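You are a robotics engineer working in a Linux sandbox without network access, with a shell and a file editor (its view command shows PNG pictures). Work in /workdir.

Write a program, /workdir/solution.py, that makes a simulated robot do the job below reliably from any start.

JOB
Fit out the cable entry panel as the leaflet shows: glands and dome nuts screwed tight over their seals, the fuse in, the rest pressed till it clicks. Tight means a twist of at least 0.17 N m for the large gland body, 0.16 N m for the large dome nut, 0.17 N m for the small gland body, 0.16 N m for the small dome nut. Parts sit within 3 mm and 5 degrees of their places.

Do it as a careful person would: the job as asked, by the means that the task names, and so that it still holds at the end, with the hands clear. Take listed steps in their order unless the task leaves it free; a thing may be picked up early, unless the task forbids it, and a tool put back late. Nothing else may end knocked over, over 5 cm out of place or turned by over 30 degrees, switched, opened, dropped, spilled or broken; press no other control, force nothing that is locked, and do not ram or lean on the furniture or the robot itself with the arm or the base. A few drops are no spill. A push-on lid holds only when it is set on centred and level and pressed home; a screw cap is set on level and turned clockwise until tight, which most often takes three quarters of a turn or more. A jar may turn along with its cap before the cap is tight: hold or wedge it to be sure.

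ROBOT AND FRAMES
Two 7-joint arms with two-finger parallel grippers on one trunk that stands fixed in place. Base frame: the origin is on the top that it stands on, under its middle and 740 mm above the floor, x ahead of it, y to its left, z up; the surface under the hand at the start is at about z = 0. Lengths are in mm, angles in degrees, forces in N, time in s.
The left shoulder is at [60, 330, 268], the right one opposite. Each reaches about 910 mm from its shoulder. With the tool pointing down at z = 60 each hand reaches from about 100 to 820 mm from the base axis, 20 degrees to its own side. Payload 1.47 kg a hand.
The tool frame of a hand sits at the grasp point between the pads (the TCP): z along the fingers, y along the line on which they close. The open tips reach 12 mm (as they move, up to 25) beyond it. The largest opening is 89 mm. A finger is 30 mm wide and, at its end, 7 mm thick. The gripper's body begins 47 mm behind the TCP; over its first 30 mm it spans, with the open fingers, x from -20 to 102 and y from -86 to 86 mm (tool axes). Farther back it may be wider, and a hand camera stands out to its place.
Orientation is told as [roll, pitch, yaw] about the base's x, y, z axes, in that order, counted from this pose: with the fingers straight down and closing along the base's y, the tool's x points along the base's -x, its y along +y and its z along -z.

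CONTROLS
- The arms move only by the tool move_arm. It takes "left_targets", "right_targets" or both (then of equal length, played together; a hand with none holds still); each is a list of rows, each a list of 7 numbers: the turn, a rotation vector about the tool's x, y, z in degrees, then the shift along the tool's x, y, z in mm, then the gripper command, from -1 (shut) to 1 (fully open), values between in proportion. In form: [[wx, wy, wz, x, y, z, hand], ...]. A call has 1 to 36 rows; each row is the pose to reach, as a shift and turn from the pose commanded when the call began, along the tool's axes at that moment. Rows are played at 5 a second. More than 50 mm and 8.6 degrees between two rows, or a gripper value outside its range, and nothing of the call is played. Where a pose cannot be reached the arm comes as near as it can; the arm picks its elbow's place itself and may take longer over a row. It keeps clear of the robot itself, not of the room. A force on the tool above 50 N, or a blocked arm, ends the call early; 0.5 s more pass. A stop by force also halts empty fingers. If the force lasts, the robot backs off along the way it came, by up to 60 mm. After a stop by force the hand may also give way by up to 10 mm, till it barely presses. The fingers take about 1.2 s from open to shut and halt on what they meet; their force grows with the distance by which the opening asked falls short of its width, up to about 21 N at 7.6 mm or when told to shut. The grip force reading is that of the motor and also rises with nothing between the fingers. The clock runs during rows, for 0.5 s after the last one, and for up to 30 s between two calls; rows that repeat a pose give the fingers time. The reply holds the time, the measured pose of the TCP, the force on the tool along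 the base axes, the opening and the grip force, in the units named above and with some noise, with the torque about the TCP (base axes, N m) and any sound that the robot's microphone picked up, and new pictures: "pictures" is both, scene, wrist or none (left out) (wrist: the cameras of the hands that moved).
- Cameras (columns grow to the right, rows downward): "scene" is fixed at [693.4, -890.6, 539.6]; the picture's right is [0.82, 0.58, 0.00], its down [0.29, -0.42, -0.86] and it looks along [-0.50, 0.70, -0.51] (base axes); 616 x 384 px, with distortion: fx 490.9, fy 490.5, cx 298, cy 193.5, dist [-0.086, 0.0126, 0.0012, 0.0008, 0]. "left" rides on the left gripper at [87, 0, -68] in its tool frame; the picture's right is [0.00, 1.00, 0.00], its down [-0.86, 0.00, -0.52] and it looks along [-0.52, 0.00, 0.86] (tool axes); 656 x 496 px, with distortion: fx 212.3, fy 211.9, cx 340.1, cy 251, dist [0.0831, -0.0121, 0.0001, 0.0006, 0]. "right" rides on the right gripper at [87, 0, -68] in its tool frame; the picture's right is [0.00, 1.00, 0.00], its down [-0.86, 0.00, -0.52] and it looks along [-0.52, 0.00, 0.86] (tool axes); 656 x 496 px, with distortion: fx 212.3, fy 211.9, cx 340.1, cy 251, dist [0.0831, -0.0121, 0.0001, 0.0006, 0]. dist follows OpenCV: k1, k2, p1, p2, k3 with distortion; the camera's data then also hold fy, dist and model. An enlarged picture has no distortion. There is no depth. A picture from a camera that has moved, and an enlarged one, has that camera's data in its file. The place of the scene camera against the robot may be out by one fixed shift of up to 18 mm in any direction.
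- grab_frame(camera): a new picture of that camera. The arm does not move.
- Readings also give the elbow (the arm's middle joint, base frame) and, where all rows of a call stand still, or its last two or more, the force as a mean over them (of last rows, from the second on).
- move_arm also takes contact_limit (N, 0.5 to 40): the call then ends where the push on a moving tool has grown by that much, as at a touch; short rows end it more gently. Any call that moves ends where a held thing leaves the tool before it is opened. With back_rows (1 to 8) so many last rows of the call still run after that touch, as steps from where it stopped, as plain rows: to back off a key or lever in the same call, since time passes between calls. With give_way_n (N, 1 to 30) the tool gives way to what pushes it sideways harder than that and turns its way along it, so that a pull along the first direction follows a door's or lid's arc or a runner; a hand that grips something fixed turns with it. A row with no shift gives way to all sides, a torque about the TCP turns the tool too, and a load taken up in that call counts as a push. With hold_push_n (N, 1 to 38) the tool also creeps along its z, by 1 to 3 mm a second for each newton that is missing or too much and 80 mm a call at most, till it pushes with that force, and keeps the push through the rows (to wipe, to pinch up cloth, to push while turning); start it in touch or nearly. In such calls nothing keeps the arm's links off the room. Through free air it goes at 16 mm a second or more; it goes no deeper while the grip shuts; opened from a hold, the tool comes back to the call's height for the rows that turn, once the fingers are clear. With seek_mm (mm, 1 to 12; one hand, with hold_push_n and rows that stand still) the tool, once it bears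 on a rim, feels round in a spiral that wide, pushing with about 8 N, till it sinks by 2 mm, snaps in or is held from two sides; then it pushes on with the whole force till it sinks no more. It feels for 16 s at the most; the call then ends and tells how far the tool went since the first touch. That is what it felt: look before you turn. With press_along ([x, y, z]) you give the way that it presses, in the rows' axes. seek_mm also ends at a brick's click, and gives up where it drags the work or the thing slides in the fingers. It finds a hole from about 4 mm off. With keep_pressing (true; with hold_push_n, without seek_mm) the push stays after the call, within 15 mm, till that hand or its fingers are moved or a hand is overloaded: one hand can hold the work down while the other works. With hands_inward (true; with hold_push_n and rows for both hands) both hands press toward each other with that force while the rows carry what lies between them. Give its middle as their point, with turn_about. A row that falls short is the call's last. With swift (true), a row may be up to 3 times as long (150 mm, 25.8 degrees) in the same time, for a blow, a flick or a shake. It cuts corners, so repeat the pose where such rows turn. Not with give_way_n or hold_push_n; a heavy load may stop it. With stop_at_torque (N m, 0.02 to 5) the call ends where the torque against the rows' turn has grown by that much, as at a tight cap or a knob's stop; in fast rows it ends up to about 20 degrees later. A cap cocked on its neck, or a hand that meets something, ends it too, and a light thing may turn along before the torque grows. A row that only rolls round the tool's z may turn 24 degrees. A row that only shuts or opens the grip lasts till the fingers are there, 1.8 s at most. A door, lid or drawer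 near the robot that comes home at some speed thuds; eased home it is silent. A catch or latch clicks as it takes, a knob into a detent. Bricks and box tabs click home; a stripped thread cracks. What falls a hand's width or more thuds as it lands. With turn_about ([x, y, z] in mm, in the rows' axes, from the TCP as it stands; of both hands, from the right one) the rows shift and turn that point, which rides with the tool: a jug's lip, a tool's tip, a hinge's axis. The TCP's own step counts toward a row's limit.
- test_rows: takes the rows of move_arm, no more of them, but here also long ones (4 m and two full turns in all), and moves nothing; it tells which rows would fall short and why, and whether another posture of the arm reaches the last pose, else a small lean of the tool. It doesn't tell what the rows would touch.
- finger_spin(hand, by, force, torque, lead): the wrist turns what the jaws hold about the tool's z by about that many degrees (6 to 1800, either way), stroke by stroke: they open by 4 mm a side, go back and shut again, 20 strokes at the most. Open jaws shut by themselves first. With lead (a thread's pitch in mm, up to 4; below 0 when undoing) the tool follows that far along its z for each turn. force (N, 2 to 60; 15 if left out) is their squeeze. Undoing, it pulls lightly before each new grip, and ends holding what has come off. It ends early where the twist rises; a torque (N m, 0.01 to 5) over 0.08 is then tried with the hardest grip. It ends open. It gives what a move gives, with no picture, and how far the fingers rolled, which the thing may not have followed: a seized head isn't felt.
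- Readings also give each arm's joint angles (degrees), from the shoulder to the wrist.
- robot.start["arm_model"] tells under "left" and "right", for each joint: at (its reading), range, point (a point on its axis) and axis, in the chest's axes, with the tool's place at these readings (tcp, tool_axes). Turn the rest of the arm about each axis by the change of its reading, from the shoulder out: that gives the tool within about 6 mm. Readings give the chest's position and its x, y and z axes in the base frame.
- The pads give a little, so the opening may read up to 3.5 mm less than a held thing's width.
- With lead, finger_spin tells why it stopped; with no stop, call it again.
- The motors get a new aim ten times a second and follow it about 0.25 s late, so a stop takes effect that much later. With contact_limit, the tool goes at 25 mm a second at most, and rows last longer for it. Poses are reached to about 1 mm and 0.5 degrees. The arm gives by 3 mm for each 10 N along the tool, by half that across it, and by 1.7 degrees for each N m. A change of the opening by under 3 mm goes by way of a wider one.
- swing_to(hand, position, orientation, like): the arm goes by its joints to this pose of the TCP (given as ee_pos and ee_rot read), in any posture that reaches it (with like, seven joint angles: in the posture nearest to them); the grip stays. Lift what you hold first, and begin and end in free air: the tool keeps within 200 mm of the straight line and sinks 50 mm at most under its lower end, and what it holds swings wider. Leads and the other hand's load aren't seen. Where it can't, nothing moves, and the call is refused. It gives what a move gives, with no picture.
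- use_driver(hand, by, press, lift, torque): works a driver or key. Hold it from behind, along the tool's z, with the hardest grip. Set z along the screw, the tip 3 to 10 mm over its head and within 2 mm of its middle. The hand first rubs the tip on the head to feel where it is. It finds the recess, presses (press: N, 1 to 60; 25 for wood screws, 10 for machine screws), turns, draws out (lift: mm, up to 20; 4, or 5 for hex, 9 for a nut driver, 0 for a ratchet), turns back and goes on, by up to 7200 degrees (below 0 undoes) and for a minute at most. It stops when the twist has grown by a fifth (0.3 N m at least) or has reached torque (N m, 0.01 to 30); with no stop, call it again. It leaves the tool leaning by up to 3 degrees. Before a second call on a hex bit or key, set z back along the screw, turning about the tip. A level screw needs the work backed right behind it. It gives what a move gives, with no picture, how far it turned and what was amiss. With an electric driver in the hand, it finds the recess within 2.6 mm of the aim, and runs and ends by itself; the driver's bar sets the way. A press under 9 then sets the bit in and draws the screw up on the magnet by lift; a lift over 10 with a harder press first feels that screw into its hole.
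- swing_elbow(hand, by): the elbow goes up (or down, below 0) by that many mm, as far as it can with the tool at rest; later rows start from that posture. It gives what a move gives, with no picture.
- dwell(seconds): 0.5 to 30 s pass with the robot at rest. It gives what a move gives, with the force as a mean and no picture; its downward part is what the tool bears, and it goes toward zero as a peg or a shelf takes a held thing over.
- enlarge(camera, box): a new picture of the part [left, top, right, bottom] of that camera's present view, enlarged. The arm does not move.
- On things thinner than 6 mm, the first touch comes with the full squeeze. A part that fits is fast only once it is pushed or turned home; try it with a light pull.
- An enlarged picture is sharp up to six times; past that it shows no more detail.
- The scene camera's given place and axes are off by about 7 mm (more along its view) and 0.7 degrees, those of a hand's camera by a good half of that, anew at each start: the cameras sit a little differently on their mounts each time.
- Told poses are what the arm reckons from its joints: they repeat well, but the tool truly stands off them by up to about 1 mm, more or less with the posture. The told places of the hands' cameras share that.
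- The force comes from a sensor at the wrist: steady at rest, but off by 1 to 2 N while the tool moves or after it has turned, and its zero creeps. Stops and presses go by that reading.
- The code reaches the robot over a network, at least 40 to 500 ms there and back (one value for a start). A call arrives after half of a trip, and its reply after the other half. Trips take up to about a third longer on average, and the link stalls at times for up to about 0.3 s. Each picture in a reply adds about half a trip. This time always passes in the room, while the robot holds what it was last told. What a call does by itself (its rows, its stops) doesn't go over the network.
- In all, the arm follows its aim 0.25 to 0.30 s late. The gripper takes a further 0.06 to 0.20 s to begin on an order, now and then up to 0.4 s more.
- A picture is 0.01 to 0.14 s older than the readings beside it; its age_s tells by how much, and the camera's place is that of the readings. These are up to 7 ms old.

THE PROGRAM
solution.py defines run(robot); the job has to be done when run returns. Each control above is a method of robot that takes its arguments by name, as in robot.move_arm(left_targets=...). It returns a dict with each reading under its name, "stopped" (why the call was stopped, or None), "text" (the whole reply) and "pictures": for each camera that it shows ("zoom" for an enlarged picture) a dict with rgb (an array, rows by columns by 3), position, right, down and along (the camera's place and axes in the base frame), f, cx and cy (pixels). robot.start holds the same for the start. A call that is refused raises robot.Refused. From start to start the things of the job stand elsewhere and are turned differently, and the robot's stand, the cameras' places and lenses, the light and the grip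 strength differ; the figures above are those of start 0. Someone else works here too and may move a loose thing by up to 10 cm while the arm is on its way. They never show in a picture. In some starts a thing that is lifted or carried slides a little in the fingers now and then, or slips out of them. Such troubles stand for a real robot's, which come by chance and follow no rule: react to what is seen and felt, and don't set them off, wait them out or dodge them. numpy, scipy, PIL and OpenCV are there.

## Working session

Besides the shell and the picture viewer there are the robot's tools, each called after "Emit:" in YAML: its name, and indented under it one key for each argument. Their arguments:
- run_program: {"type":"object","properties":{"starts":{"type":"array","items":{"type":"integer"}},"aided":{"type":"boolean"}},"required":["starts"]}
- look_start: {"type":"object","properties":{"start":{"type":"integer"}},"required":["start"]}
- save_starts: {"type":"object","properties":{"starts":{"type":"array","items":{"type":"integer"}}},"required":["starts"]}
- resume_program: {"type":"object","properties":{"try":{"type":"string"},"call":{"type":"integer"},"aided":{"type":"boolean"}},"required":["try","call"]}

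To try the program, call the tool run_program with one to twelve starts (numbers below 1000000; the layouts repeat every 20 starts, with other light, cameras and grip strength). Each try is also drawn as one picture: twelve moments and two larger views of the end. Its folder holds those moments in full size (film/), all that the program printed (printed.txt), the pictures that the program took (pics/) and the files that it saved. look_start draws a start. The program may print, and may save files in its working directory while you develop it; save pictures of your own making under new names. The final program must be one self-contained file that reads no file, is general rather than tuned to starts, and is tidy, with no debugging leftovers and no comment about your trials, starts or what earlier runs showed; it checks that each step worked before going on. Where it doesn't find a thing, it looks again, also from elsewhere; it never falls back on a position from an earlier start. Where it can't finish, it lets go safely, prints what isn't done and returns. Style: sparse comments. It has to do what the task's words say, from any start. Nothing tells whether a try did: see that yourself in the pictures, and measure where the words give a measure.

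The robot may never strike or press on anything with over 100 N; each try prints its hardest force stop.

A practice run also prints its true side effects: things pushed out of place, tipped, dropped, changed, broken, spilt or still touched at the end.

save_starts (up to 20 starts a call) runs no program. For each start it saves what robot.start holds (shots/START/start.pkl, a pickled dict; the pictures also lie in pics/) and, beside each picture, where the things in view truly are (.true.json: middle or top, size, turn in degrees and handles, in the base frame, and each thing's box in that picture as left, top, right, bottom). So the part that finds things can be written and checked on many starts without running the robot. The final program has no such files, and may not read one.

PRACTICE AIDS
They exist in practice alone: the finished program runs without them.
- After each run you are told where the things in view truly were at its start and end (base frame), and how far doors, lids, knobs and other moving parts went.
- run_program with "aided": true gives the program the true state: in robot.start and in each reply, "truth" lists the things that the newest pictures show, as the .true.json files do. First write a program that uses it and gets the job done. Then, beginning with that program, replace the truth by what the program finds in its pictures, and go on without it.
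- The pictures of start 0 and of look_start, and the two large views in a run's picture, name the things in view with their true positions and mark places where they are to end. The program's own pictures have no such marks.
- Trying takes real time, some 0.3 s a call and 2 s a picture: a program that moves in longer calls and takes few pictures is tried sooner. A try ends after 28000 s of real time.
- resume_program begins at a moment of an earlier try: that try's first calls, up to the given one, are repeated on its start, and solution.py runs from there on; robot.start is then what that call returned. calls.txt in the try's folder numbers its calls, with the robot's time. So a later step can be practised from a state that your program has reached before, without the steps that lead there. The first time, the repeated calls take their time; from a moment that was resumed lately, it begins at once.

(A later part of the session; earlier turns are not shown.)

View /workdir/v/a.png

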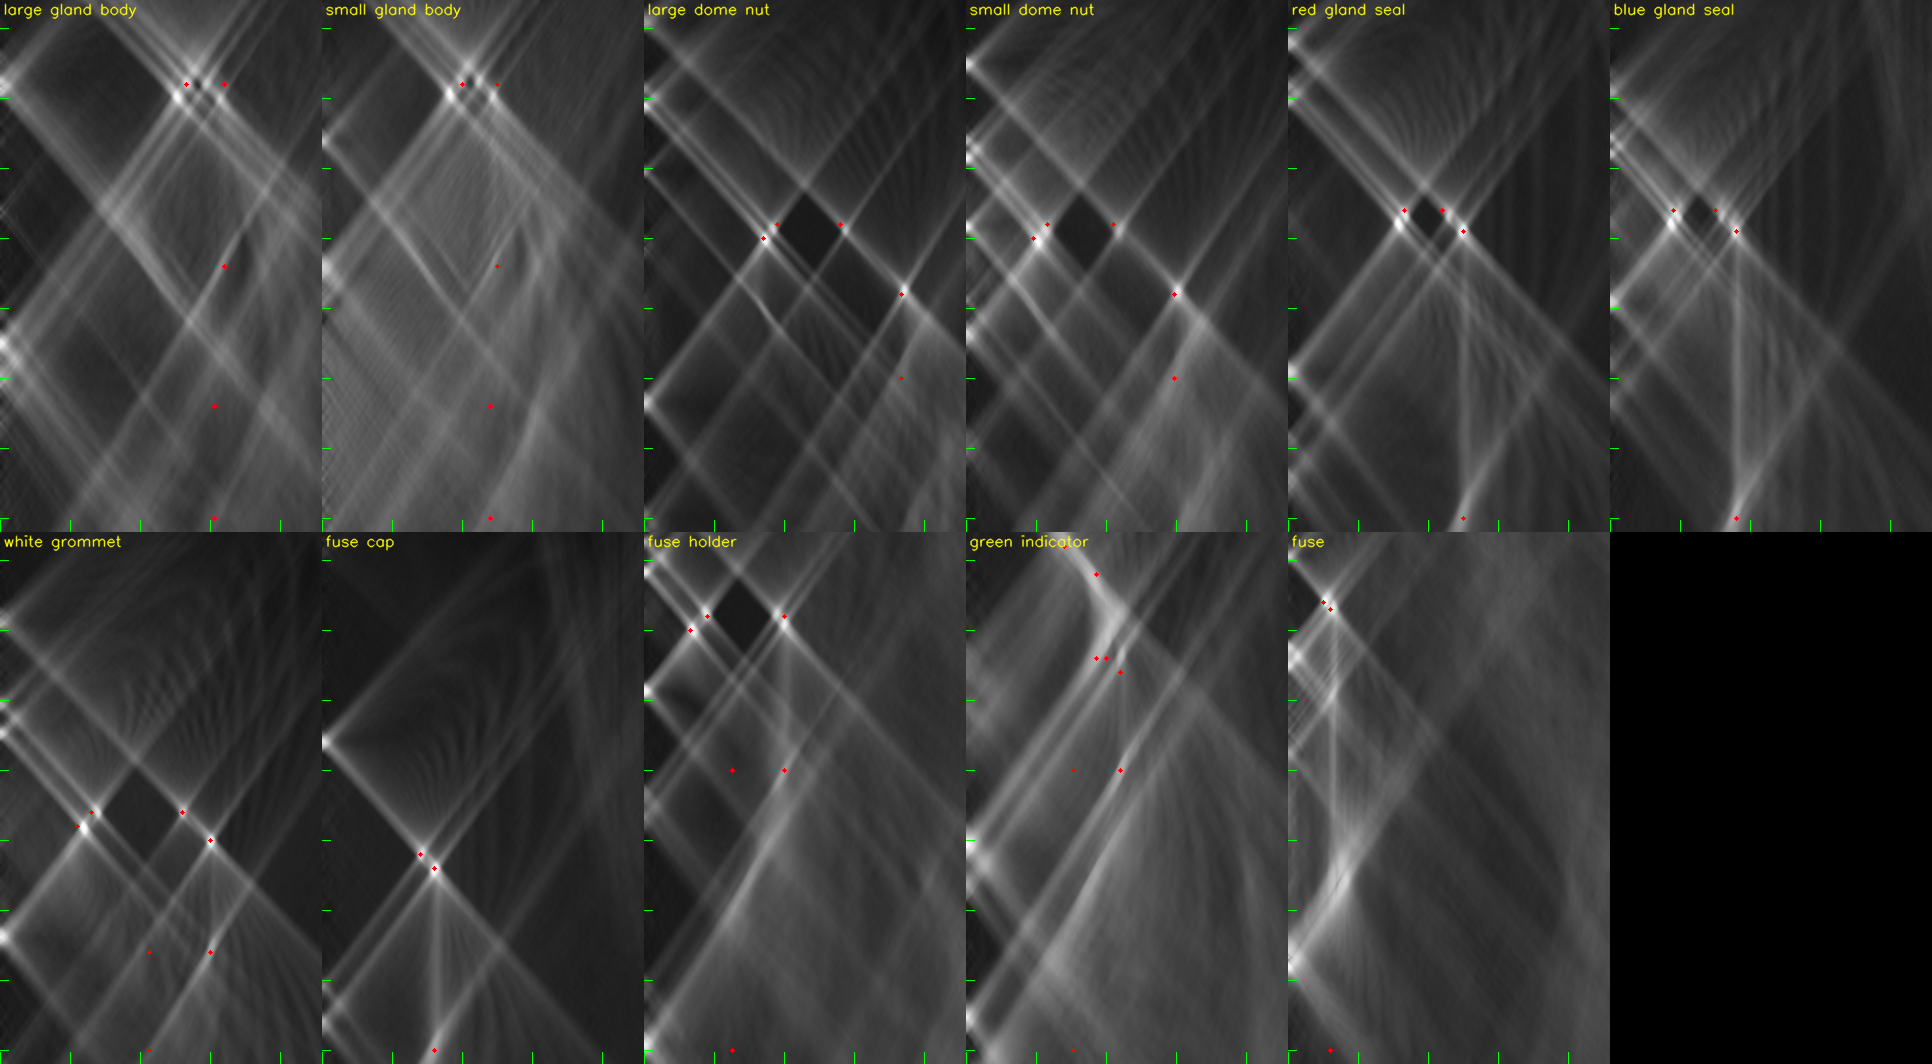

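```bash
cd /workdir && ls && wc -l src/* dev/*
```

```text
dev
pics
runs
shots
solution.py
src
start0
v
  108 src/a_base.py
  129 src/b_view.py
  142 src/c_panel.py
  121 src/d_shape.py
   79 src/f_room.py
  123 src/g_arm.py
  123 src/h_cell.py
    3 dev/build.sh
   13 dev/col.py
   19 dev/fitpanel.py
   63 dev/fitpanel2.py
   33 dev/hooks.py
   23 dev/layouts.py
   55 dev/lib0.py
   26 dev/lib1.py
   10 dev/lib2.py
   66 dev/m0.py
   14 dev/mont.py
   12 dev/short.py
   17 dev/t1.py
   54 dev/t2.py
   36 dev/vis.py
   27 dev/x_data.py
   41 dev/x_survey.py
   53 dev/x_thread.py
 1390 total
```

```bash
cd /workdir && cat src/a_base.py src/b_view.py src/c_panel.py
```

```text
"""Fits out the cable entry panel: two glands, indicator, inlet, fuse holder, grommet, fuse and cap."""
import re
from collections import namedtuple

import cv2
import numpy as np
from scipy import ndimage
from scipy.optimize import least_squares
from scipy.spatial.transform import Rotation

UP = np.array([0.0, 0.0, 1.0])
DOWN = np.diag([-1.0, 1.0, -1.0])


class Trouble(Exception):
    pass


# ---------------------------------------------------------------- geometry

def wrap(angle, period=360.0):
    return (angle + period / 2) % period - period / 2


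def turn(axes, angles):
    return Rotation.from_euler(axes, angles, degrees=True).as_matrix()


def spin(vector):
    return Rotation.from_rotvec(vector, degrees=True).as_matrix()


def spin_of(matrix):
    return Rotation.from_matrix(matrix).as_rotvec(degrees=True)


def unit(vectors):
    return vectors / (np.linalg.norm(vectors, axis=-1, keepdims=True) + 1e-12)


def bearing(vector):
    return np.degrees(np.arctan2(vector[1], vector[0]))


class Pose(namedtuple("Pose", "p R")):
    def __call__(self, points):
        return np.asarray(points, float) @ self.R.T + self.p

    def __matmul__(self, other):
        return Pose(self(other.p), self.R @ other.R)

    def inverse(self):
        return Pose(-self.R.T @ self.p, self.R.T)

    def shifted(self, step):
        return Pose(self.p + step, self.R)

    def toward(self, other, share):
        return Pose(self.p + share * (other.p - self.p), self.R @ spin(share * spin_of(self.R.T @ other.R)))

    @property
    def yaw(self):
        return bearing(self.R[:, 1]) - 90

    @property
    def tilt(self):
        return np.degrees(np.arccos(np.clip(self.R[2, 2], -1, 1)))


def level(point, yaw=0.0):
    return Pose(np.array(point, float), turn("z", yaw))


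def hanging(point, yaw):
    return Pose(np.array(point, float), turn("z", yaw) @ DOWN)


def polygon(radius, corners=40):
    angles = np.arange(corners) * 2 * np.pi / corners
    return radius * np.c_[np.cos(angles), np.sin(angles)]


def rectangle(x, y):
    return np.array([[x, y], [-x, y], [-x, -y], [x, -y]], float)


def keyed(x, y, chamfer):
    return np.array([[x, y - chamfer], [x - chamfer, y], [chamfer - x, y], [-x, y - chamfer], [-x, -y], [x, -y]])


def at_height(outline, z):
    return np.c_[outline, np.full(len(outline), float(z))]


def along(starts, ends, spacing):
    """Evenly spaced points on line segments, with each one's direction and segment."""
    counts = np.maximum(1, np.round(np.linalg.norm(ends - starts, axis=1) / spacing)).astype(int)
    index = np.repeat(np.arange(len(starts)), counts)
    share = (np.arange(len(index)) - (np.cumsum(counts) - counts)[index] + 0.5) / counts[index]
    return starts[index] + share[:, None] * (ends - starts)[index], unit(ends - starts)[index], index


def around(ring, spacing):
    return along(ring, np.roll(ring, -1, axis=0), spacing)[:2]


def grid(*axes):
    return np.stack(np.meshgrid(*axes, indexing="ij"), -1).reshape(-1, len(axes))


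# ---------------------------------------------------------------- pictures

class View:
    """A picture with its camera. The mount error is a shift, a turn and a change of focal length."""

    def __init__(self, picture, mount=np.zeros(7), table=None):
        self.rgb = cv2.GaussianBlur(np.asarray(picture["rgb"], np.float32), (0, 0), 0.7)
        axes = np.array([picture[key] for key in ("right", "down", "along")], float).T
        self.told = Pose(np.array(picture["position"], float), axes)
        self.told_focal = np.array([picture["f"], picture.get("fy", picture["f"])], float)
        self.centre = np.array([picture["cx"], picture["cy"]], float)
        self.dist = np.array(picture.get("dist", np.zeros(5)), float)
        self.size = np.array(self.rgb.shape[1::-1])
        self.table = self.table_colour() if table is None else table
        self.screens = []
        self.remount(mount)

    def remount(self, mount):
        self.pose = self.told @ Pose(mount[:3], spin(mount[3:6]))
        self.focal = self.told_focal * (1 + mount[6] / 100)

    def table_colour(self):
        pixels = self.rgb[::4, ::4].reshape(-1, 3)
        green = (pixels[:, 1] > 1.25 * pixels[:, 0]) & (pixels[:, 1] > pixels[:, 2]) & (pixels[:, 1] > 50)
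        return np.median(pixels[green], axis=0) if green.sum() > 50 else np.array([80.0, 125.0, 105.0])

    def project(self, points):
        local = (points - self.pose.p) @ self.pose.R
        depth = np.where(local[..., 2] > 0.4 * np.hypot(local[..., 0], local[..., 1]), local[..., 2], np.nan)
        x, y = local[..., 0] / depth, local[..., 1] / depth
        k1, k2, p1, p2, k3 = self.dist
        r2 = x * x + y * y
        k = 1 + r2 * (k1 + r2 * (k2 + r2 * k3))
        bent = [x * k + 2 * p1 * x * y + p2 * (r2 + 2 * x * x), y * k + p1 * (r2 + 2 * y * y) + 2 * p2 * x * y]
        return np.stack(bent, -1) * self.focal + self.centre

    def cast(self, pixels, z):
        k = np.array([[self.focal[0], 0, self.centre[0]], [0, self.focal[1], self.centre[1]], [0, 0, 1]])
        flat = cv2.undistortPoints(np.asarray(pixels, float).reshape(-1, 1, 2), k, self.dist)[:, 0]
        rays = np.c_[flat, np.ones(len(flat))] @ self.pose.R.T
        return self.pose.p + rays * ((z - self.pose.p[2]) / np.minimum(rays[:, 2], -1e-3))[:, None]

    def pixel_size(self, point):
        return (point - self.pose.p) @ self.pose.R[:, 2] / self.focal[0]

    def sample(self, image, pixels):
        """Values of a float image at pixels; NaN outside the picture."""
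        flat = np.nan_to_num(pixels.reshape(-1, 2), nan=-9.0).astype(np.float32)
        table = np.pad(flat, ((0, 1024 - len(flat) % 1024), (0, 0))).reshape(-1, 1024, 2)
        values = cv2.remap(image, table, None, cv2.INTER_LINEAR, borderValue=(np.nan,) * 4)
        return values.reshape(-1, *image.shape[2:])[:len(flat)].reshape(pixels.shape[:-1] + image.shape[2:])

    def at(self, image, points):
        return self.sample(image, self.project(points))

    @property
    def tones(self):
        """Lightness, redness and blueness against the table top; 0 is neutral in the last two."""
        logs = np.log(self.rgb + 6) - np.log(self.table + 6).astype(np.float32)
        return np.dstack([logs.mean(2), logs[..., 0] - logs[..., 1] - 0.42, logs[..., 2] - logs[..., 1] - 0.16])

    @property
    def matter(self):
        """From 0 where the green table shows to 1 where something else does."""
        light, red, blue = np.moveaxis(self.tones, 2, 0)
        green = -red / 0.42 * np.exp(np.clip(light, 0, 0.4))
        return np.clip(np.max([(0.75 - green) / 0.5, (blue - 0.05) / 0.2, (-0.9 - light) / 0.4], axis=0), 0, 1)

    def edges(self, points, tangents, reach):
        """Looks across model edges, up to reach mm either way: where they show, their normals and contrast."""
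        pixels = self.project(points)
        normals = unit(self.project(points + 0.1 * tangents) - pixels) @ [[0, -1], [1, 0]]
        span = max(2.5, reach / np.median(self.pixel_size(points)))
        steps = np.arange(-np.ceil(span) - 1, np.ceil(span) + 1.1, 0.5)
        profile = self.sample(self.rgb, pixels[:, None] + steps[:, None] * normals[:, None])
        slope = np.nan_to_num(np.linalg.norm(profile[:, 2:] - profile[:, :-2], axis=2))
        peaks = (slope[:, 1:-1] >= slope[:, :-2]) & (slope[:, 1:-1] > slope[:, 2:])
        steps = steps[2:-2]
        best = np.argmax(peaks * np.sqrt(slope[:, 1:-1]) * np.exp(-(steps / span) ** 2), axis=1)
        rows = np.arange(len(points))
        before, peak, after = (slope[rows, best + k] for k in range(3))
        offset = steps[best] + 0.25 * (after - before) / np.maximum(2 * peak - before - after, 1e-3)
        contrast = peak * peaks[rows, best] / np.sqrt(profile[rows, best + 2].mean(1) + 10)
        seen = np.isfinite(profile).all(axis=(1, 2))
        return pixels + offset[:, None] * normals, normals, np.where(seen, contrast, np.nan)


def align(views, model, guess, spread, reaches, start=None):
    """Fits parameters so that a model's edges fall on those in the views.

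    model(x, view) gives the visible edge points and tangents in the model's own frame and a function
    that turns parameters and such points into pixels. Returns the parameters and the share of edges found.
    """
    x, spread = np.array(guess if start is None else start, float), np.array(spread, float)
    free = np.flatnonzero(spread)
    support = 0.0
    for reach in reaches:
        matches = []
        for view in views:
            points, tangents, place = model(x, view)
            if len(points) > 5:
                world = place(x, points)
                found, normals, contrast = view.edges(world, place(x, points + tangents) - world, reach)
                seen = np.isfinite(contrast)
                matches.append((view, place, points[seen], found[seen], normals[seen], contrast[seen],
                                view.pixel_size(world[seen])))
        if sum(len(match[2]) for match in matches) < 10:
            return x, 0.0

        def gaps(x):
            return np.concatenate([((view.project(place(x, points)) - found) * normals).sum(1) * scale
                                   for view, place, points, found, normals, _, scale in matches])

        trust = np.clip(np.concatenate([match[5] for match in matches]) - 0.2, 0, 1)
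        noise = np.maximum(0.25 * reach, 0.5 * np.concatenate([match[6] for match in matches]))
        gap = gaps(x)
        slopes = np.stack([(gaps(x + 0.01 * np.eye(len(x))[k]) - gap) / 0.01 for k in free], 1)
        gap, slopes = np.nan_to_num(gap, nan=99.0), np.nan_to_num(slopes)
        step = np.zeros(len(free))
        for _ in range(6):
            # Neighbouring edge points share their errors, hence the 0.1.
            weights = 0.1 * trust / (1 + ((gap + slopes @ step) / noise / 1.5) ** 2) ** 2 / noise ** 2
            stiffness = slopes.T @ (weights[:, None] * slopes) + np.diag(spread[free] ** -2.0)
            step = np.linalg.solve(stiffness, (guess - x)[free] / spread[free] ** 2 - slopes.T @ (weights * gap))
        x[free] += step
        support = np.mean(np.clip(2 * trust, 0, 1) / (1 + ((gap + slopes @ step) / noise / 2) ** 4))
    return x, support


# ---------------------------------------------------------------- panel and leaflet

PANEL_TOP = 45.0
HOLES = {
    "M32": ((-85, 4), polygon(15.6)),
    "M25": ((-18, 4), polygon(12.3)),
    "ON": ((38, 28), polygon(8.0)),
    "230 V": ((92, 28), keyed(14.05, 9.95, 6.0)),
    "FUSE": ((38, -22), polygon(6.6)),
    "DATA": ((92, -24), polygon(10.95)),
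}
BOARD = np.array([[210, 0, 0], [210, 135, 265], [-210, 135, 265], [-210, 0, 0]], float)


def panel_rims(holes, spacing=1.5):
    """Edge points of the panel's top face, with the metal on their right."""
    rims = [around(at_height(HOLES[name][1] + HOLES[name][0], 0), spacing) for name in holes]
    starts, ends = np.array([[[-120, 60, 0], [120, -60, 0]], [[120, 60, 0], [-120, -60, 0]]], float)
    rims.append(along(starts, ends, 3 * spacing)[:2])
    return [np.vstack(column) for column in zip(*rims)]


def spread_out(points, poses):
    """Points of a model under each of many poses (x, y, yaw)."""
    flat = (points[:, 0] + 1j * points[:, 1]) * np.exp(1j * np.radians(poses[:, 2:])) + poses[:, :1] + 1j * poses[:, 1:2]
    return np.stack([flat.real, flat.imag, np.broadcast_to(points[:, 2], flat.shape)], -1)


def panel_scores(views, poses):
    inner, outer = [], []
    for centre, outline in HOLES.values():
        radius = np.linalg.norm(outline, axis=1)
        inner.append(centre + polygon(0.45 * radius.min(), 6))
        outer.append(centre + polygon(radius.max() + 5, 6))
    for side in (-1, 1):
        inner.append(np.c_[np.linspace(-100, 100, 6), np.full(6, 66 * side)])
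        outer.append(np.c_[np.linspace(-100, 100, 6), np.full(6, 54 * side)])
    points = spread_out(at_height(np.vstack(inner + outer), PANEL_TOP), poses)
    scores = []
    for view in views:
        red = view.at(np.log(view.rgb[..., 0] + 6), points).reshape(len(poses), 2, -1, 6)
        step = red[:, 1].min(2) - red[:, 0].mean(2)
        scores.append(np.nan_to_num(np.clip(step / 0.4, -0.5, 1)).mean(1))
    return np.max(scores, axis=0)


def find_panel(views):
    """Tries the hole pattern in every direction from each yellow patch that may be a clamp."""
    best, best_score = None, 0.55
    yaws = np.arange(-180, 180, 2.0)
    heading = np.c_[np.cos(np.radians(yaws)), np.sin(np.radians(yaws))]
    for view in views:
        light, red, blue = np.moveaxis(view.tones, 2, 0)
        yellow = (blue < -0.4) & (red > 0.05) & (red < 0.55) & (light > -0.6)
        _, _, stats, centres = cv2.connectedComponentsWithStats(yellow.astype(np.uint8))
        for area, centre in zip(stats[1:, 4], centres[1:]):
            clamp = view.cast(centre, PANEL_TOP + 4)[0]
            if not 150 < area * view.pixel_size(clamp) ** 2 < 3000 or np.linalg.norm(clamp) > 1000:
                continue
            poses = np.vstack([np.c_[clamp[:2] + 142 * end * heading, yaws] for end in (-1, 1)])
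            nudges = grid([-4, -2, 0, 2, 4], [-4, -2, 0, 2, 4], [-1, 0, 1])
            poses = (poses[np.argsort(-panel_scores([view], poses))[:3], None] + nudges).reshape(-1, 3)
            scores = panel_scores([view], poses)
            if scores.max() > best_score:
                best, best_score = poses[scores.argmax()], scores.max()
    trace("panel", best, best_score)
    return None if best is None else level([*best[:2], PANEL_TOP], best[2])


def hides_wall(points, tangents, pose, view):
    """Rim points behind which the sheet's own thickness does not show."""
    return (np.cross(UP, tangents) * unit(pose.inverse()(view.pose.p) - points)).sum(1) < 0.12


def calibrate(views, panel):
    """The hand camera's mount error and the panel's pose, from views taken all round."""
    points, tangents = panel_rims(HOLES)
    centres = at_height([centre for centre, _ in HOLES.values()], 0)

    def pose_of(x):
        return level([x[7], x[8], PANEL_TOP], x[9])

    def model(x, view):
        def place(x, points):
            view.remount(x[:7])
            return pose_of(x)(points)
        keep = hides_wall(points, tangents, pose_of(x), view)
        return points[keep], tangents[keep], place

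    guess = np.r_[np.zeros(7), panel.p[:2], panel.yaw]
    spread = np.array([5, 5, 5, 0.7, 0.7, 0.7, 0.2, 15, 15, 4])
    poses = guess[7:] + grid(np.arange(-22, 23, 2), np.arange(-22, 23, 2), np.arange(-3, 4))
    sightings = []
    for view in views:
        view.remount(guess[:7])
        scores = panel_scores([view], poses)
        if scores.max() > 0.6:
            *place, yaw = poses[scores > scores.max() - 0.03].mean(0)
            sightings.append((view, view.project(level([*place, PANEL_TOP], yaw)(centres))))

    def misses(x):
        pixels = [(view.project(model(x, view)[2](x, centres)) - seen) * view.pixel_size(panel.p)
                  for view, seen in sightings]
        return np.nan_to_num(np.r_[np.ravel(pixels) / 3, (x - guess) / spread])

    start = least_squares(misses, guess, loss="soft_l1", x_scale=spread).x
    x, support = align(views, model, guess, spread, (4, 3, 2, 1, 0.6, 0.6), start)
    trace("calibration", x, support)
    return x[:7], pose_of(x), support


def find_leaflet(views, panel):
    """The pose of the leaflet's lower edge: a white sheet leaning away from the panel."""
    u = np.linspace(-190, 190, 9)
    v = np.linspace(0.08, 0.5, 4)[:, None]
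    inner = np.vstack([np.c_[u, np.full(9, 5), np.full(9, 10)]] +
                      [v * BOARD[1] * [0, 1, 1] + [side * 198, 0, 0] for side in (-1, 1)])
    outer = np.vstack([np.c_[u, np.full(9, -12), np.zeros(9)]] +
                      [v * BOARD[1] * [0, 1, 1] + [side * 224, 0, 0] for side in (-1, 1)])
    papers = [view.matter * np.clip(view.tones[..., 0] / 0.2 + 0.5, 0, 1) for view in views]

    def best_of(poses, blur):
        points = spread_out(np.vstack([inner, outer]), poses)
        total = 0
        for view, paper in zip(views, papers):
            seen = view.at(cv2.GaussianBlur(paper, (0, 0), blur), points)
            total = total + np.nan_to_num(seen[:, :len(inner)] - seen[:, len(inner):]).mean(1)
        return poses[np.argsort(-total)[:5]], total.max() / len(views)

    places = grid(np.arange(-300, 301, 25), np.arange(80, 400, 12), np.arange(-42, 43, 6))
    poses, _ = best_of(np.c_[panel(at_height(places[:, :2], 0))[:, :2], places[:, 2] + panel.yaw], 3)
    nudges = grid(np.arange(-15, 16, 5), np.arange(-15, 16, 5), np.arange(-4, 5, 2))
    poses, score = best_of((poses[:, None] + nudges).reshape(-1, 3), 2)
    if score < 0.15:
        return None
    points, tangents = along(BOARD[[3, 0, 2]], BOARD[[0, 1, 3]], 8)[:2]
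    x, support = align(views, lambda x, view: (points, tangents, lambda x, p: level([x[0], x[1], 0], x[2])(p)),
                       poses[0], [8, 8, 2], (10, 6, 4))
    trace("leaflet", x, score, support)
    return level([x[0], x[1], 0], x[2])
```

```bash
cd /workdir && cat src/d_shape.py src/f_room.py src/g_arm.py
```

```text
# ---------------------------------------------------------------- shapes

class Solid:
    """The convex body between two rings of corners that run anticlockwise."""

    def __init__(self, low, high):
        self.low, self.high = low, high
        self.sides = unit(np.cross(np.roll(low, -1, axis=0) - low, high - low))
        axis = unit(high.mean(0) - low.mean(0))
        self.normals = np.vstack([self.sides, axis, -axis])
        self.offsets = (self.normals * np.vstack([low, high[0], low[0]])).sum(1)

    def hides(self, points, eye, margin):
        room = self.offsets + margin - points @ self.normals.T
        rate = (eye - points) @ self.normals.T
        share = room / np.where(rate == 0, 1e-9, rate)
        return np.where(rate >= 0, share, 1).min(1) > np.maximum(np.where(rate < 0, share, 0).max(1), 0)


def cuboid(pose, low, high):
    ring = rectangle(*(np.subtract(high, low)[:2] / 2)) + np.add(low, high)[:2] / 2
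    return Solid(pose(at_height(ring, low[2])), pose(at_height(ring, high[2])))


def in_sight(points, eye, solids, margin):
    hidden = np.zeros(len(points), bool)
    for solid in solids:
        hidden |= solid.hides(points, eye, margin)
    return ~hidden


def lathe(*profile):
    rings = [at_height(polygon(radius), z) for z, radius in profile]
    return [Solid(low, high) for low, high in zip(rings, rings[1:]) if high[0, 2] > low[0, 2]]


def prism(low, high, outline):
    return [Solid(at_height(outline, low), at_height(outline, high))]


def hexagon(across_flats):
    return polygon(across_flats / np.sqrt(3), 6)


class Shape:
    """A stack of solids standing on z = 0, with the rims of its openings. Period is its symmetry in degrees."""

    def __init__(self, solids, rims=(), period=0):
        self.solids, self.period = solids, period
        corners = np.vstack([np.vstack([solid.low, solid.high]) for solid in solids])
        self.height, self.radius = corners[:, 2].max(), np.linalg.norm(corners[:, :2], axis=1).max()
        self.spacing = min(1.5, self.radius / 8)
        rings = {ring.tobytes(): ring for solid in solids for ring in (solid.low, solid.high)}
        creases = [around(ring, self.spacing) for ring in rings.values()]
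        creases += [along(s.low, s.high, self.spacing)[:2] for s in solids if len(s.low) < 10]
        self.creases = [np.vstack(column) for column in zip(*creases)]
        self.rims = [around(at_height(polygon(rim) if np.isscalar(rim) else rim, z), self.spacing) for z, rim in rims]

    def outline(self, eye):
        """The edge points that an eye sees, and their tangents."""
        edges = [self.creases]
        for solid in self.solids:
            facing = (solid.sides * (eye - solid.low)).sum(1) > 0
            limb = facing != np.roll(facing, 1)
            if len(solid.low) >= 10 and limb.any():
                edges.append(along(solid.low[limb], solid.high[limb], self.spacing)[:2])
        points, tangents = (np.vstack(column) for column in zip(*edges))
        keep = in_sight(points, eye, self.solids, -0.05)
        keep &= np.linalg.norm(np.cross(tangents, unit(eye - points)), axis=1) > 0.35
        edges = [(points[keep], tangents[keep])] + (self.rims if eye[2] > self.height else [])
        return [np.vstack(column) for column in zip(*edges)]

    def visible(self, pose, view, screens=()):
        points, tangents = self.outline(pose.inverse()(view.pose.p))
        keep = in_sight(pose(points), view.pose.p, [*view.screens, *screens], 0.4)
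        return points[keep], tangents[keep]

    def box(self, pose, margin):
        side = self.radius + margin
        return pose(grid([-side, side], [-side, side], [-margin / 2, self.height + margin / 2]))


def search(shape, views, poses, shifts, blur, screens=()):
    """Among the poses, each moved by each of the shifts, the one whose outline best lies on edges."""
    scores = np.zeros((len(poses), len(shifts)))
    for view in views:
        sigma = blur / view.pixel_size(poses[0].p)
        smooth = cv2.GaussianBlur(view.rgb, (0, 0), sigma)
        gain = 2.5 * np.hypot(sigma, 1) / 8 / np.sqrt(smooth.mean(2, keepdims=True) + 10)
        slopes = [cv2.Sobel(smooth, -1, *order) * gain.astype(np.float32) for order in ((1, 0), (0, 1))]
        for row, pose in zip(scores, poses):
            points, tangents = (array[::2] for array in shape.visible(pose, view, screens))
            if len(points) < 5:
                continue
            normals = unit(view.project(pose(points + 0.1 * tangents)) - view.project(pose(points))) @ [[0, -1], [1, 0]]
            pixels = view.project(pose(points) + shifts[:, None])
            x, y = (view.sample(slope, pixels) for slope in slopes)
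            across = np.linalg.norm(x * normals[:, :1] + y * normals[:, 1:], axis=2)
            lengthwise = np.linalg.norm(y * normals[:, :1] - x * normals[:, 1:], axis=2)
            row += np.nan_to_num(np.tanh(across / 2) - np.tanh(lengthwise / 2)).mean(1)
    pose, shift = np.unravel_index(scores.argmax(), scores.shape)
    return poses[pose].shifted(shifts[shift]), scores.max() / len(views)


def refine(shape, views, guess, spread, reaches=(1.5, 1, 0.6, 0.4), frame=None, start=None, screens=()):
    """Fits a shape's pose. Spread is the doubt about the guess: three shifts and three turns of the frame."""
    frame = guess if frame is None else frame

    def pose_of(x):
        return frame @ Pose(x[:3], spin(x[3:])) @ frame.inverse() @ guess

    def model(x, view):
        return *shape.visible(pose_of(x), view, screens), lambda x, points: pose_of(x)(points)

    if start is not None:
        step = frame.inverse() @ start @ guess.inverse() @ frame
        start = np.r_[step.p, spin_of(step.R)]
    x, support = align(views, model, np.zeros(6), spread, reaches, start)
    return pose_of(x), support


# ---------------------------------------------------------------- clearance

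Box = namedtuple("Box", "pose half rounding")


def block(pose, low, high, rounding=0.0):
    low, high = np.array(low, float), np.array(high, float)
    return Box(pose @ level((low + high) / 2), (high - low) / 2, rounding)


def column(pose, radius, height):
    return block(pose, [-radius, -radius, 0], [radius, radius, height], radius)


def distance(boxes, points):
    """From each point to the nearest box; below 0 inside."""
    nearest = np.full(points.shape[:-1], np.inf)
    for pose, half, rounding in boxes:
        x, y, z = np.moveaxis(np.abs((points - pose.p) @ pose.R) - half + [rounding, rounding, 0], -1, 0)
        side = np.hypot(np.maximum(x, 0), np.maximum(y, 0)) + np.minimum(np.maximum(x, y), 0) - rounding
        gap = np.hypot(np.maximum(side, 0), np.maximum(z, 0)) + np.minimum(np.maximum(side, z), 0)
        nearest = np.minimum(nearest, gap)
    return nearest


def skin(low, high, spacing):
    points = grid(*[np.linspace(a, b, 2 + int((b - a) / spacing)) for a, b in zip(low, high)])
    return points[(np.isclose(points, low) | np.isclose(points, high)).any(1)]


def tip_reach(opening):
    """How far the finger tips stand out beyond the TCP."""
    return np.sqrt(55.0 ** 2 - (opening / 2 - 8.935) ** 2) - 30.04


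def finger_blocks(opening):
    """Opposite corners of the boxes that make up both fingers, in tool axes."""
    tip, y = tip_reach(opening), opening / 2
    half = [([-15, y, tip - 18], [15, y + 7.5, tip]), ([-15, y, tip - 48], [15, y + 15, tip - 18]),
            ([-15, y, tip - 100], [15, y + 41, tip - 48])]
    return half + [([a[0], -b[1], a[2]], [b[0], -a[1], b[2]]) for a, b in half]


HAND_BODY = np.vstack([skin([-38, -60, -170], [38, 60, -70], 26), skin([66, -18, -92], [108, 18, -47], 19),
                       skin([-45, -45, -290], [45, 45, -195], 46)])
TRUNK = [
    column(level([0, 0, 0]), 47, 86),
    block(level([0, 0, 0]), [-118, -31, 80], [78, 31, 106]),
    column(Pose(100 * UP, turn("y", -14)), 22, 700),
    column(level([60, 330, 0]), 66, 330),
    column(level([60, -330, 0]), 66, 330),
]


def hand_points(opening):
    fingers = [skin(low, high, 9 if high[2] > 0 else 16) for low, high in finger_blocks(opening)]
    return np.vstack(fingers + [HAND_BODY])


def fixture_boxes(panel):
    boxes = [block(panel, [-135, -60, -45], [135, 60, 0]), block(panel, [-157, -56, -45], [157, 56, -1]),
             block(panel, [-184, -13, -45], [184, 13, -36])]
    for end in (-1, 1):
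        clamp = panel @ level([143 * end, 0, 0])
        boxes += [block(clamp, [-18, -15, 0], [18, 15, 4.5]), column(clamp @ level([4 * end, 0, 0]), 6, 9)]
    return boxes


def leaflet_boxes(leaflet):
    sheet = leaflet @ Pose(np.zeros(3), turn("x", -27))
    return [block(sheet, [-213, -2, 0], [213, 172, 299]), block(leaflet, [-900, 290, 0], [900, 400, 900])]


def clearances(boxes, poses, points):
    """For each pose of the hand, the least distance of its points from the boxes."""
    cloud = np.stack([pose(points) for pose in poses])
    return distance(boxes, cloud).min(1)


# ---------------------------------------------------------------- arm

class Arm:
    """One arm, moved in the base frame. It keeps track of the commanded pose, from which rows count."""

    def __init__(self, robot, side):
        self.robot, self.side = robot, side
        self.sign = 1 if side == "left" else -1
        self.shoulder = np.array([60.0, 330.0 * self.sign, 0.0])
        self.sounds = []
        self.read(robot.start)
        self.asked = self.opening
        self.aim, self.fixes = self.pose, 1
        self.lens = View(robot.start["pictures"][side])
        self.seat = self.pose.inverse() @ self.lens.told
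        self.mount = np.zeros(7)

    def read(self, reply):
        def reading(name):
            return np.array(reply[f"{self.side}_{name}"], float)
        self.pose = Pose(reading("ee_pos"), turn("xyz", reading("ee_rot")) @ DOWN)
        self.force, self.moment = reading("contact_force"), reading("moment")
        self.opening, self.joints = float(reading("opening")), reading("joint angles")
        self.stopped = reply["stopped"] or ""
        self.short = "out of reach" in reply["text"]
        for line in reply["text"].splitlines():
            if line.startswith("heard:"):
                self.sounds += re.findall(r"[a-z]+", line[6:])
        keep("reply", self, reply)

    def azimuth(self, point):
        return bearing(point - self.shoulder)

    def twist(self, pose):
        """The hand's turn on the arm: 0 with the camera on the side away from the shoulder."""
        return wrap(pose.yaw - self.azimuth(pose.p) - 180)

    def wound(self):
        wrist = self.sign * self.joints[6]
        return wrist + wrap(self.twist(self.aim) - wrist)

    def posed(self, point, twist):
        return hanging(point, self.azimuth(point) + 180 + twist)

    def rows(self, poses, opening=None):
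        grip = np.clip((self.asked if opening is None else opening) / 44.4 - 1, -1, 1)
        rows, last = [], np.zeros(3)
        for pose in poses:
            step = self.aim.inverse() @ pose
            vector = spin_of(step.R)
            last = min((vector + 360 * k * unit(vector) for k in (0, -1, 1)), key=lambda v: np.linalg.norm(v - last))
            rows.append([*map(float, last), *map(float, step.p), float(grip)])
        return rows

    def reaches(self, poses, opening=None):
        poses = poses[::-1][::len(poses) // 24 + 1][::-1]
        try:
            reply = self.robot.test_rows(**{f"{self.side}_targets": self.rows(poses, opening)})
        except self.robot.Refused:
            return False
        return "fall short" not in reply["text"]

    def play(self, poses, **options):
        self.read(self.robot.move_arm(**{f"{self.side}_targets": self.rows(poses)}, pictures="none", **options))
        self.aim = poses[-1]
        trace("   move", len(poses), options, self)
        if self.stopped or self.short or "hold_push_n" in options:
            self.aim, self.fixes = self.pose, 0
        return not (self.stopped or self.short)

    def line(self, goal, step=45.0, start=None):
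        start = self.aim if start is None else start
        angle = np.linalg.norm(spin_of(start.R.T @ goal.R))
        count = int(np.ceil(max(np.linalg.norm(goal.p - start.p) / step, angle / 8, 1e-3)))
        return [start.toward(goal, k / count) for k in range(1, count + 1)]

    def follow(self, poses, **options):
        return all(self.play(poses[k:k + 36], **options) for k in range(0, len(poses), 36))

    def glide(self, poses):
        """Moves through free air, settles, and corrects the idea of the commanded pose by the reading."""
        if not self.follow(poses + poses[-1:]):
            return False
        self.fixes = min(self.fixes + 1, 6)
        self.aim = self.aim.toward(self.pose, 1 / self.fixes)
        return True

    def go(self, goal, step=45.0):
        for _ in range(3):
            if self.glide(self.line(goal, step)):
                return True
            if "left the tool" not in self.stopped:
                break
        return False

    def jaws(self, opening):
        self.asked = opening
        self.play([self.aim])

    def roll(self, angle, lead=0.0, rate=23.0, rest=0, **options):
        """Turns the hand clockwise, as seen from above, sinking by lead mm a turn."""
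        shares = np.linspace(0, 1, int(np.ceil(abs(angle) / rate)) + 1)[1:]
        poses = [self.aim @ level(lead * angle / 360 * share * UP, angle * share) for share in shares]
        return self.play(poses + poses[-1:] * rest, **options)

    def picture(self):
        picture = self.robot.grab_frame(camera=self.side)["pictures"][self.side]
        keep("picture", self, picture)
        return View(picture, self.mount, self.lens.table)

    def close_up(self, points):
        """An enlarged picture that takes in these points."""
        self.lens.told = self.pose @ self.seat
        self.lens.remount(self.mount)
        pixels = np.clip(np.nan_to_num(self.lens.project(points)), 0, self.lens.size - 1)
        half = np.clip((pixels.max(0) - pixels.min(0)) / 2, [55, 42], self.lens.size / 2)
        middle = np.clip((pixels.max(0) + pixels.min(0)) / 2, half, self.lens.size - half)
        box = [float(value) for value in np.r_[middle - half, middle + half]]
        picture = self.robot.enlarge(camera=self.side, box=box)["pictures"]["zoom"]
        keep("picture", self, picture)
        return View(picture, self.mount, self.lens.table)
```

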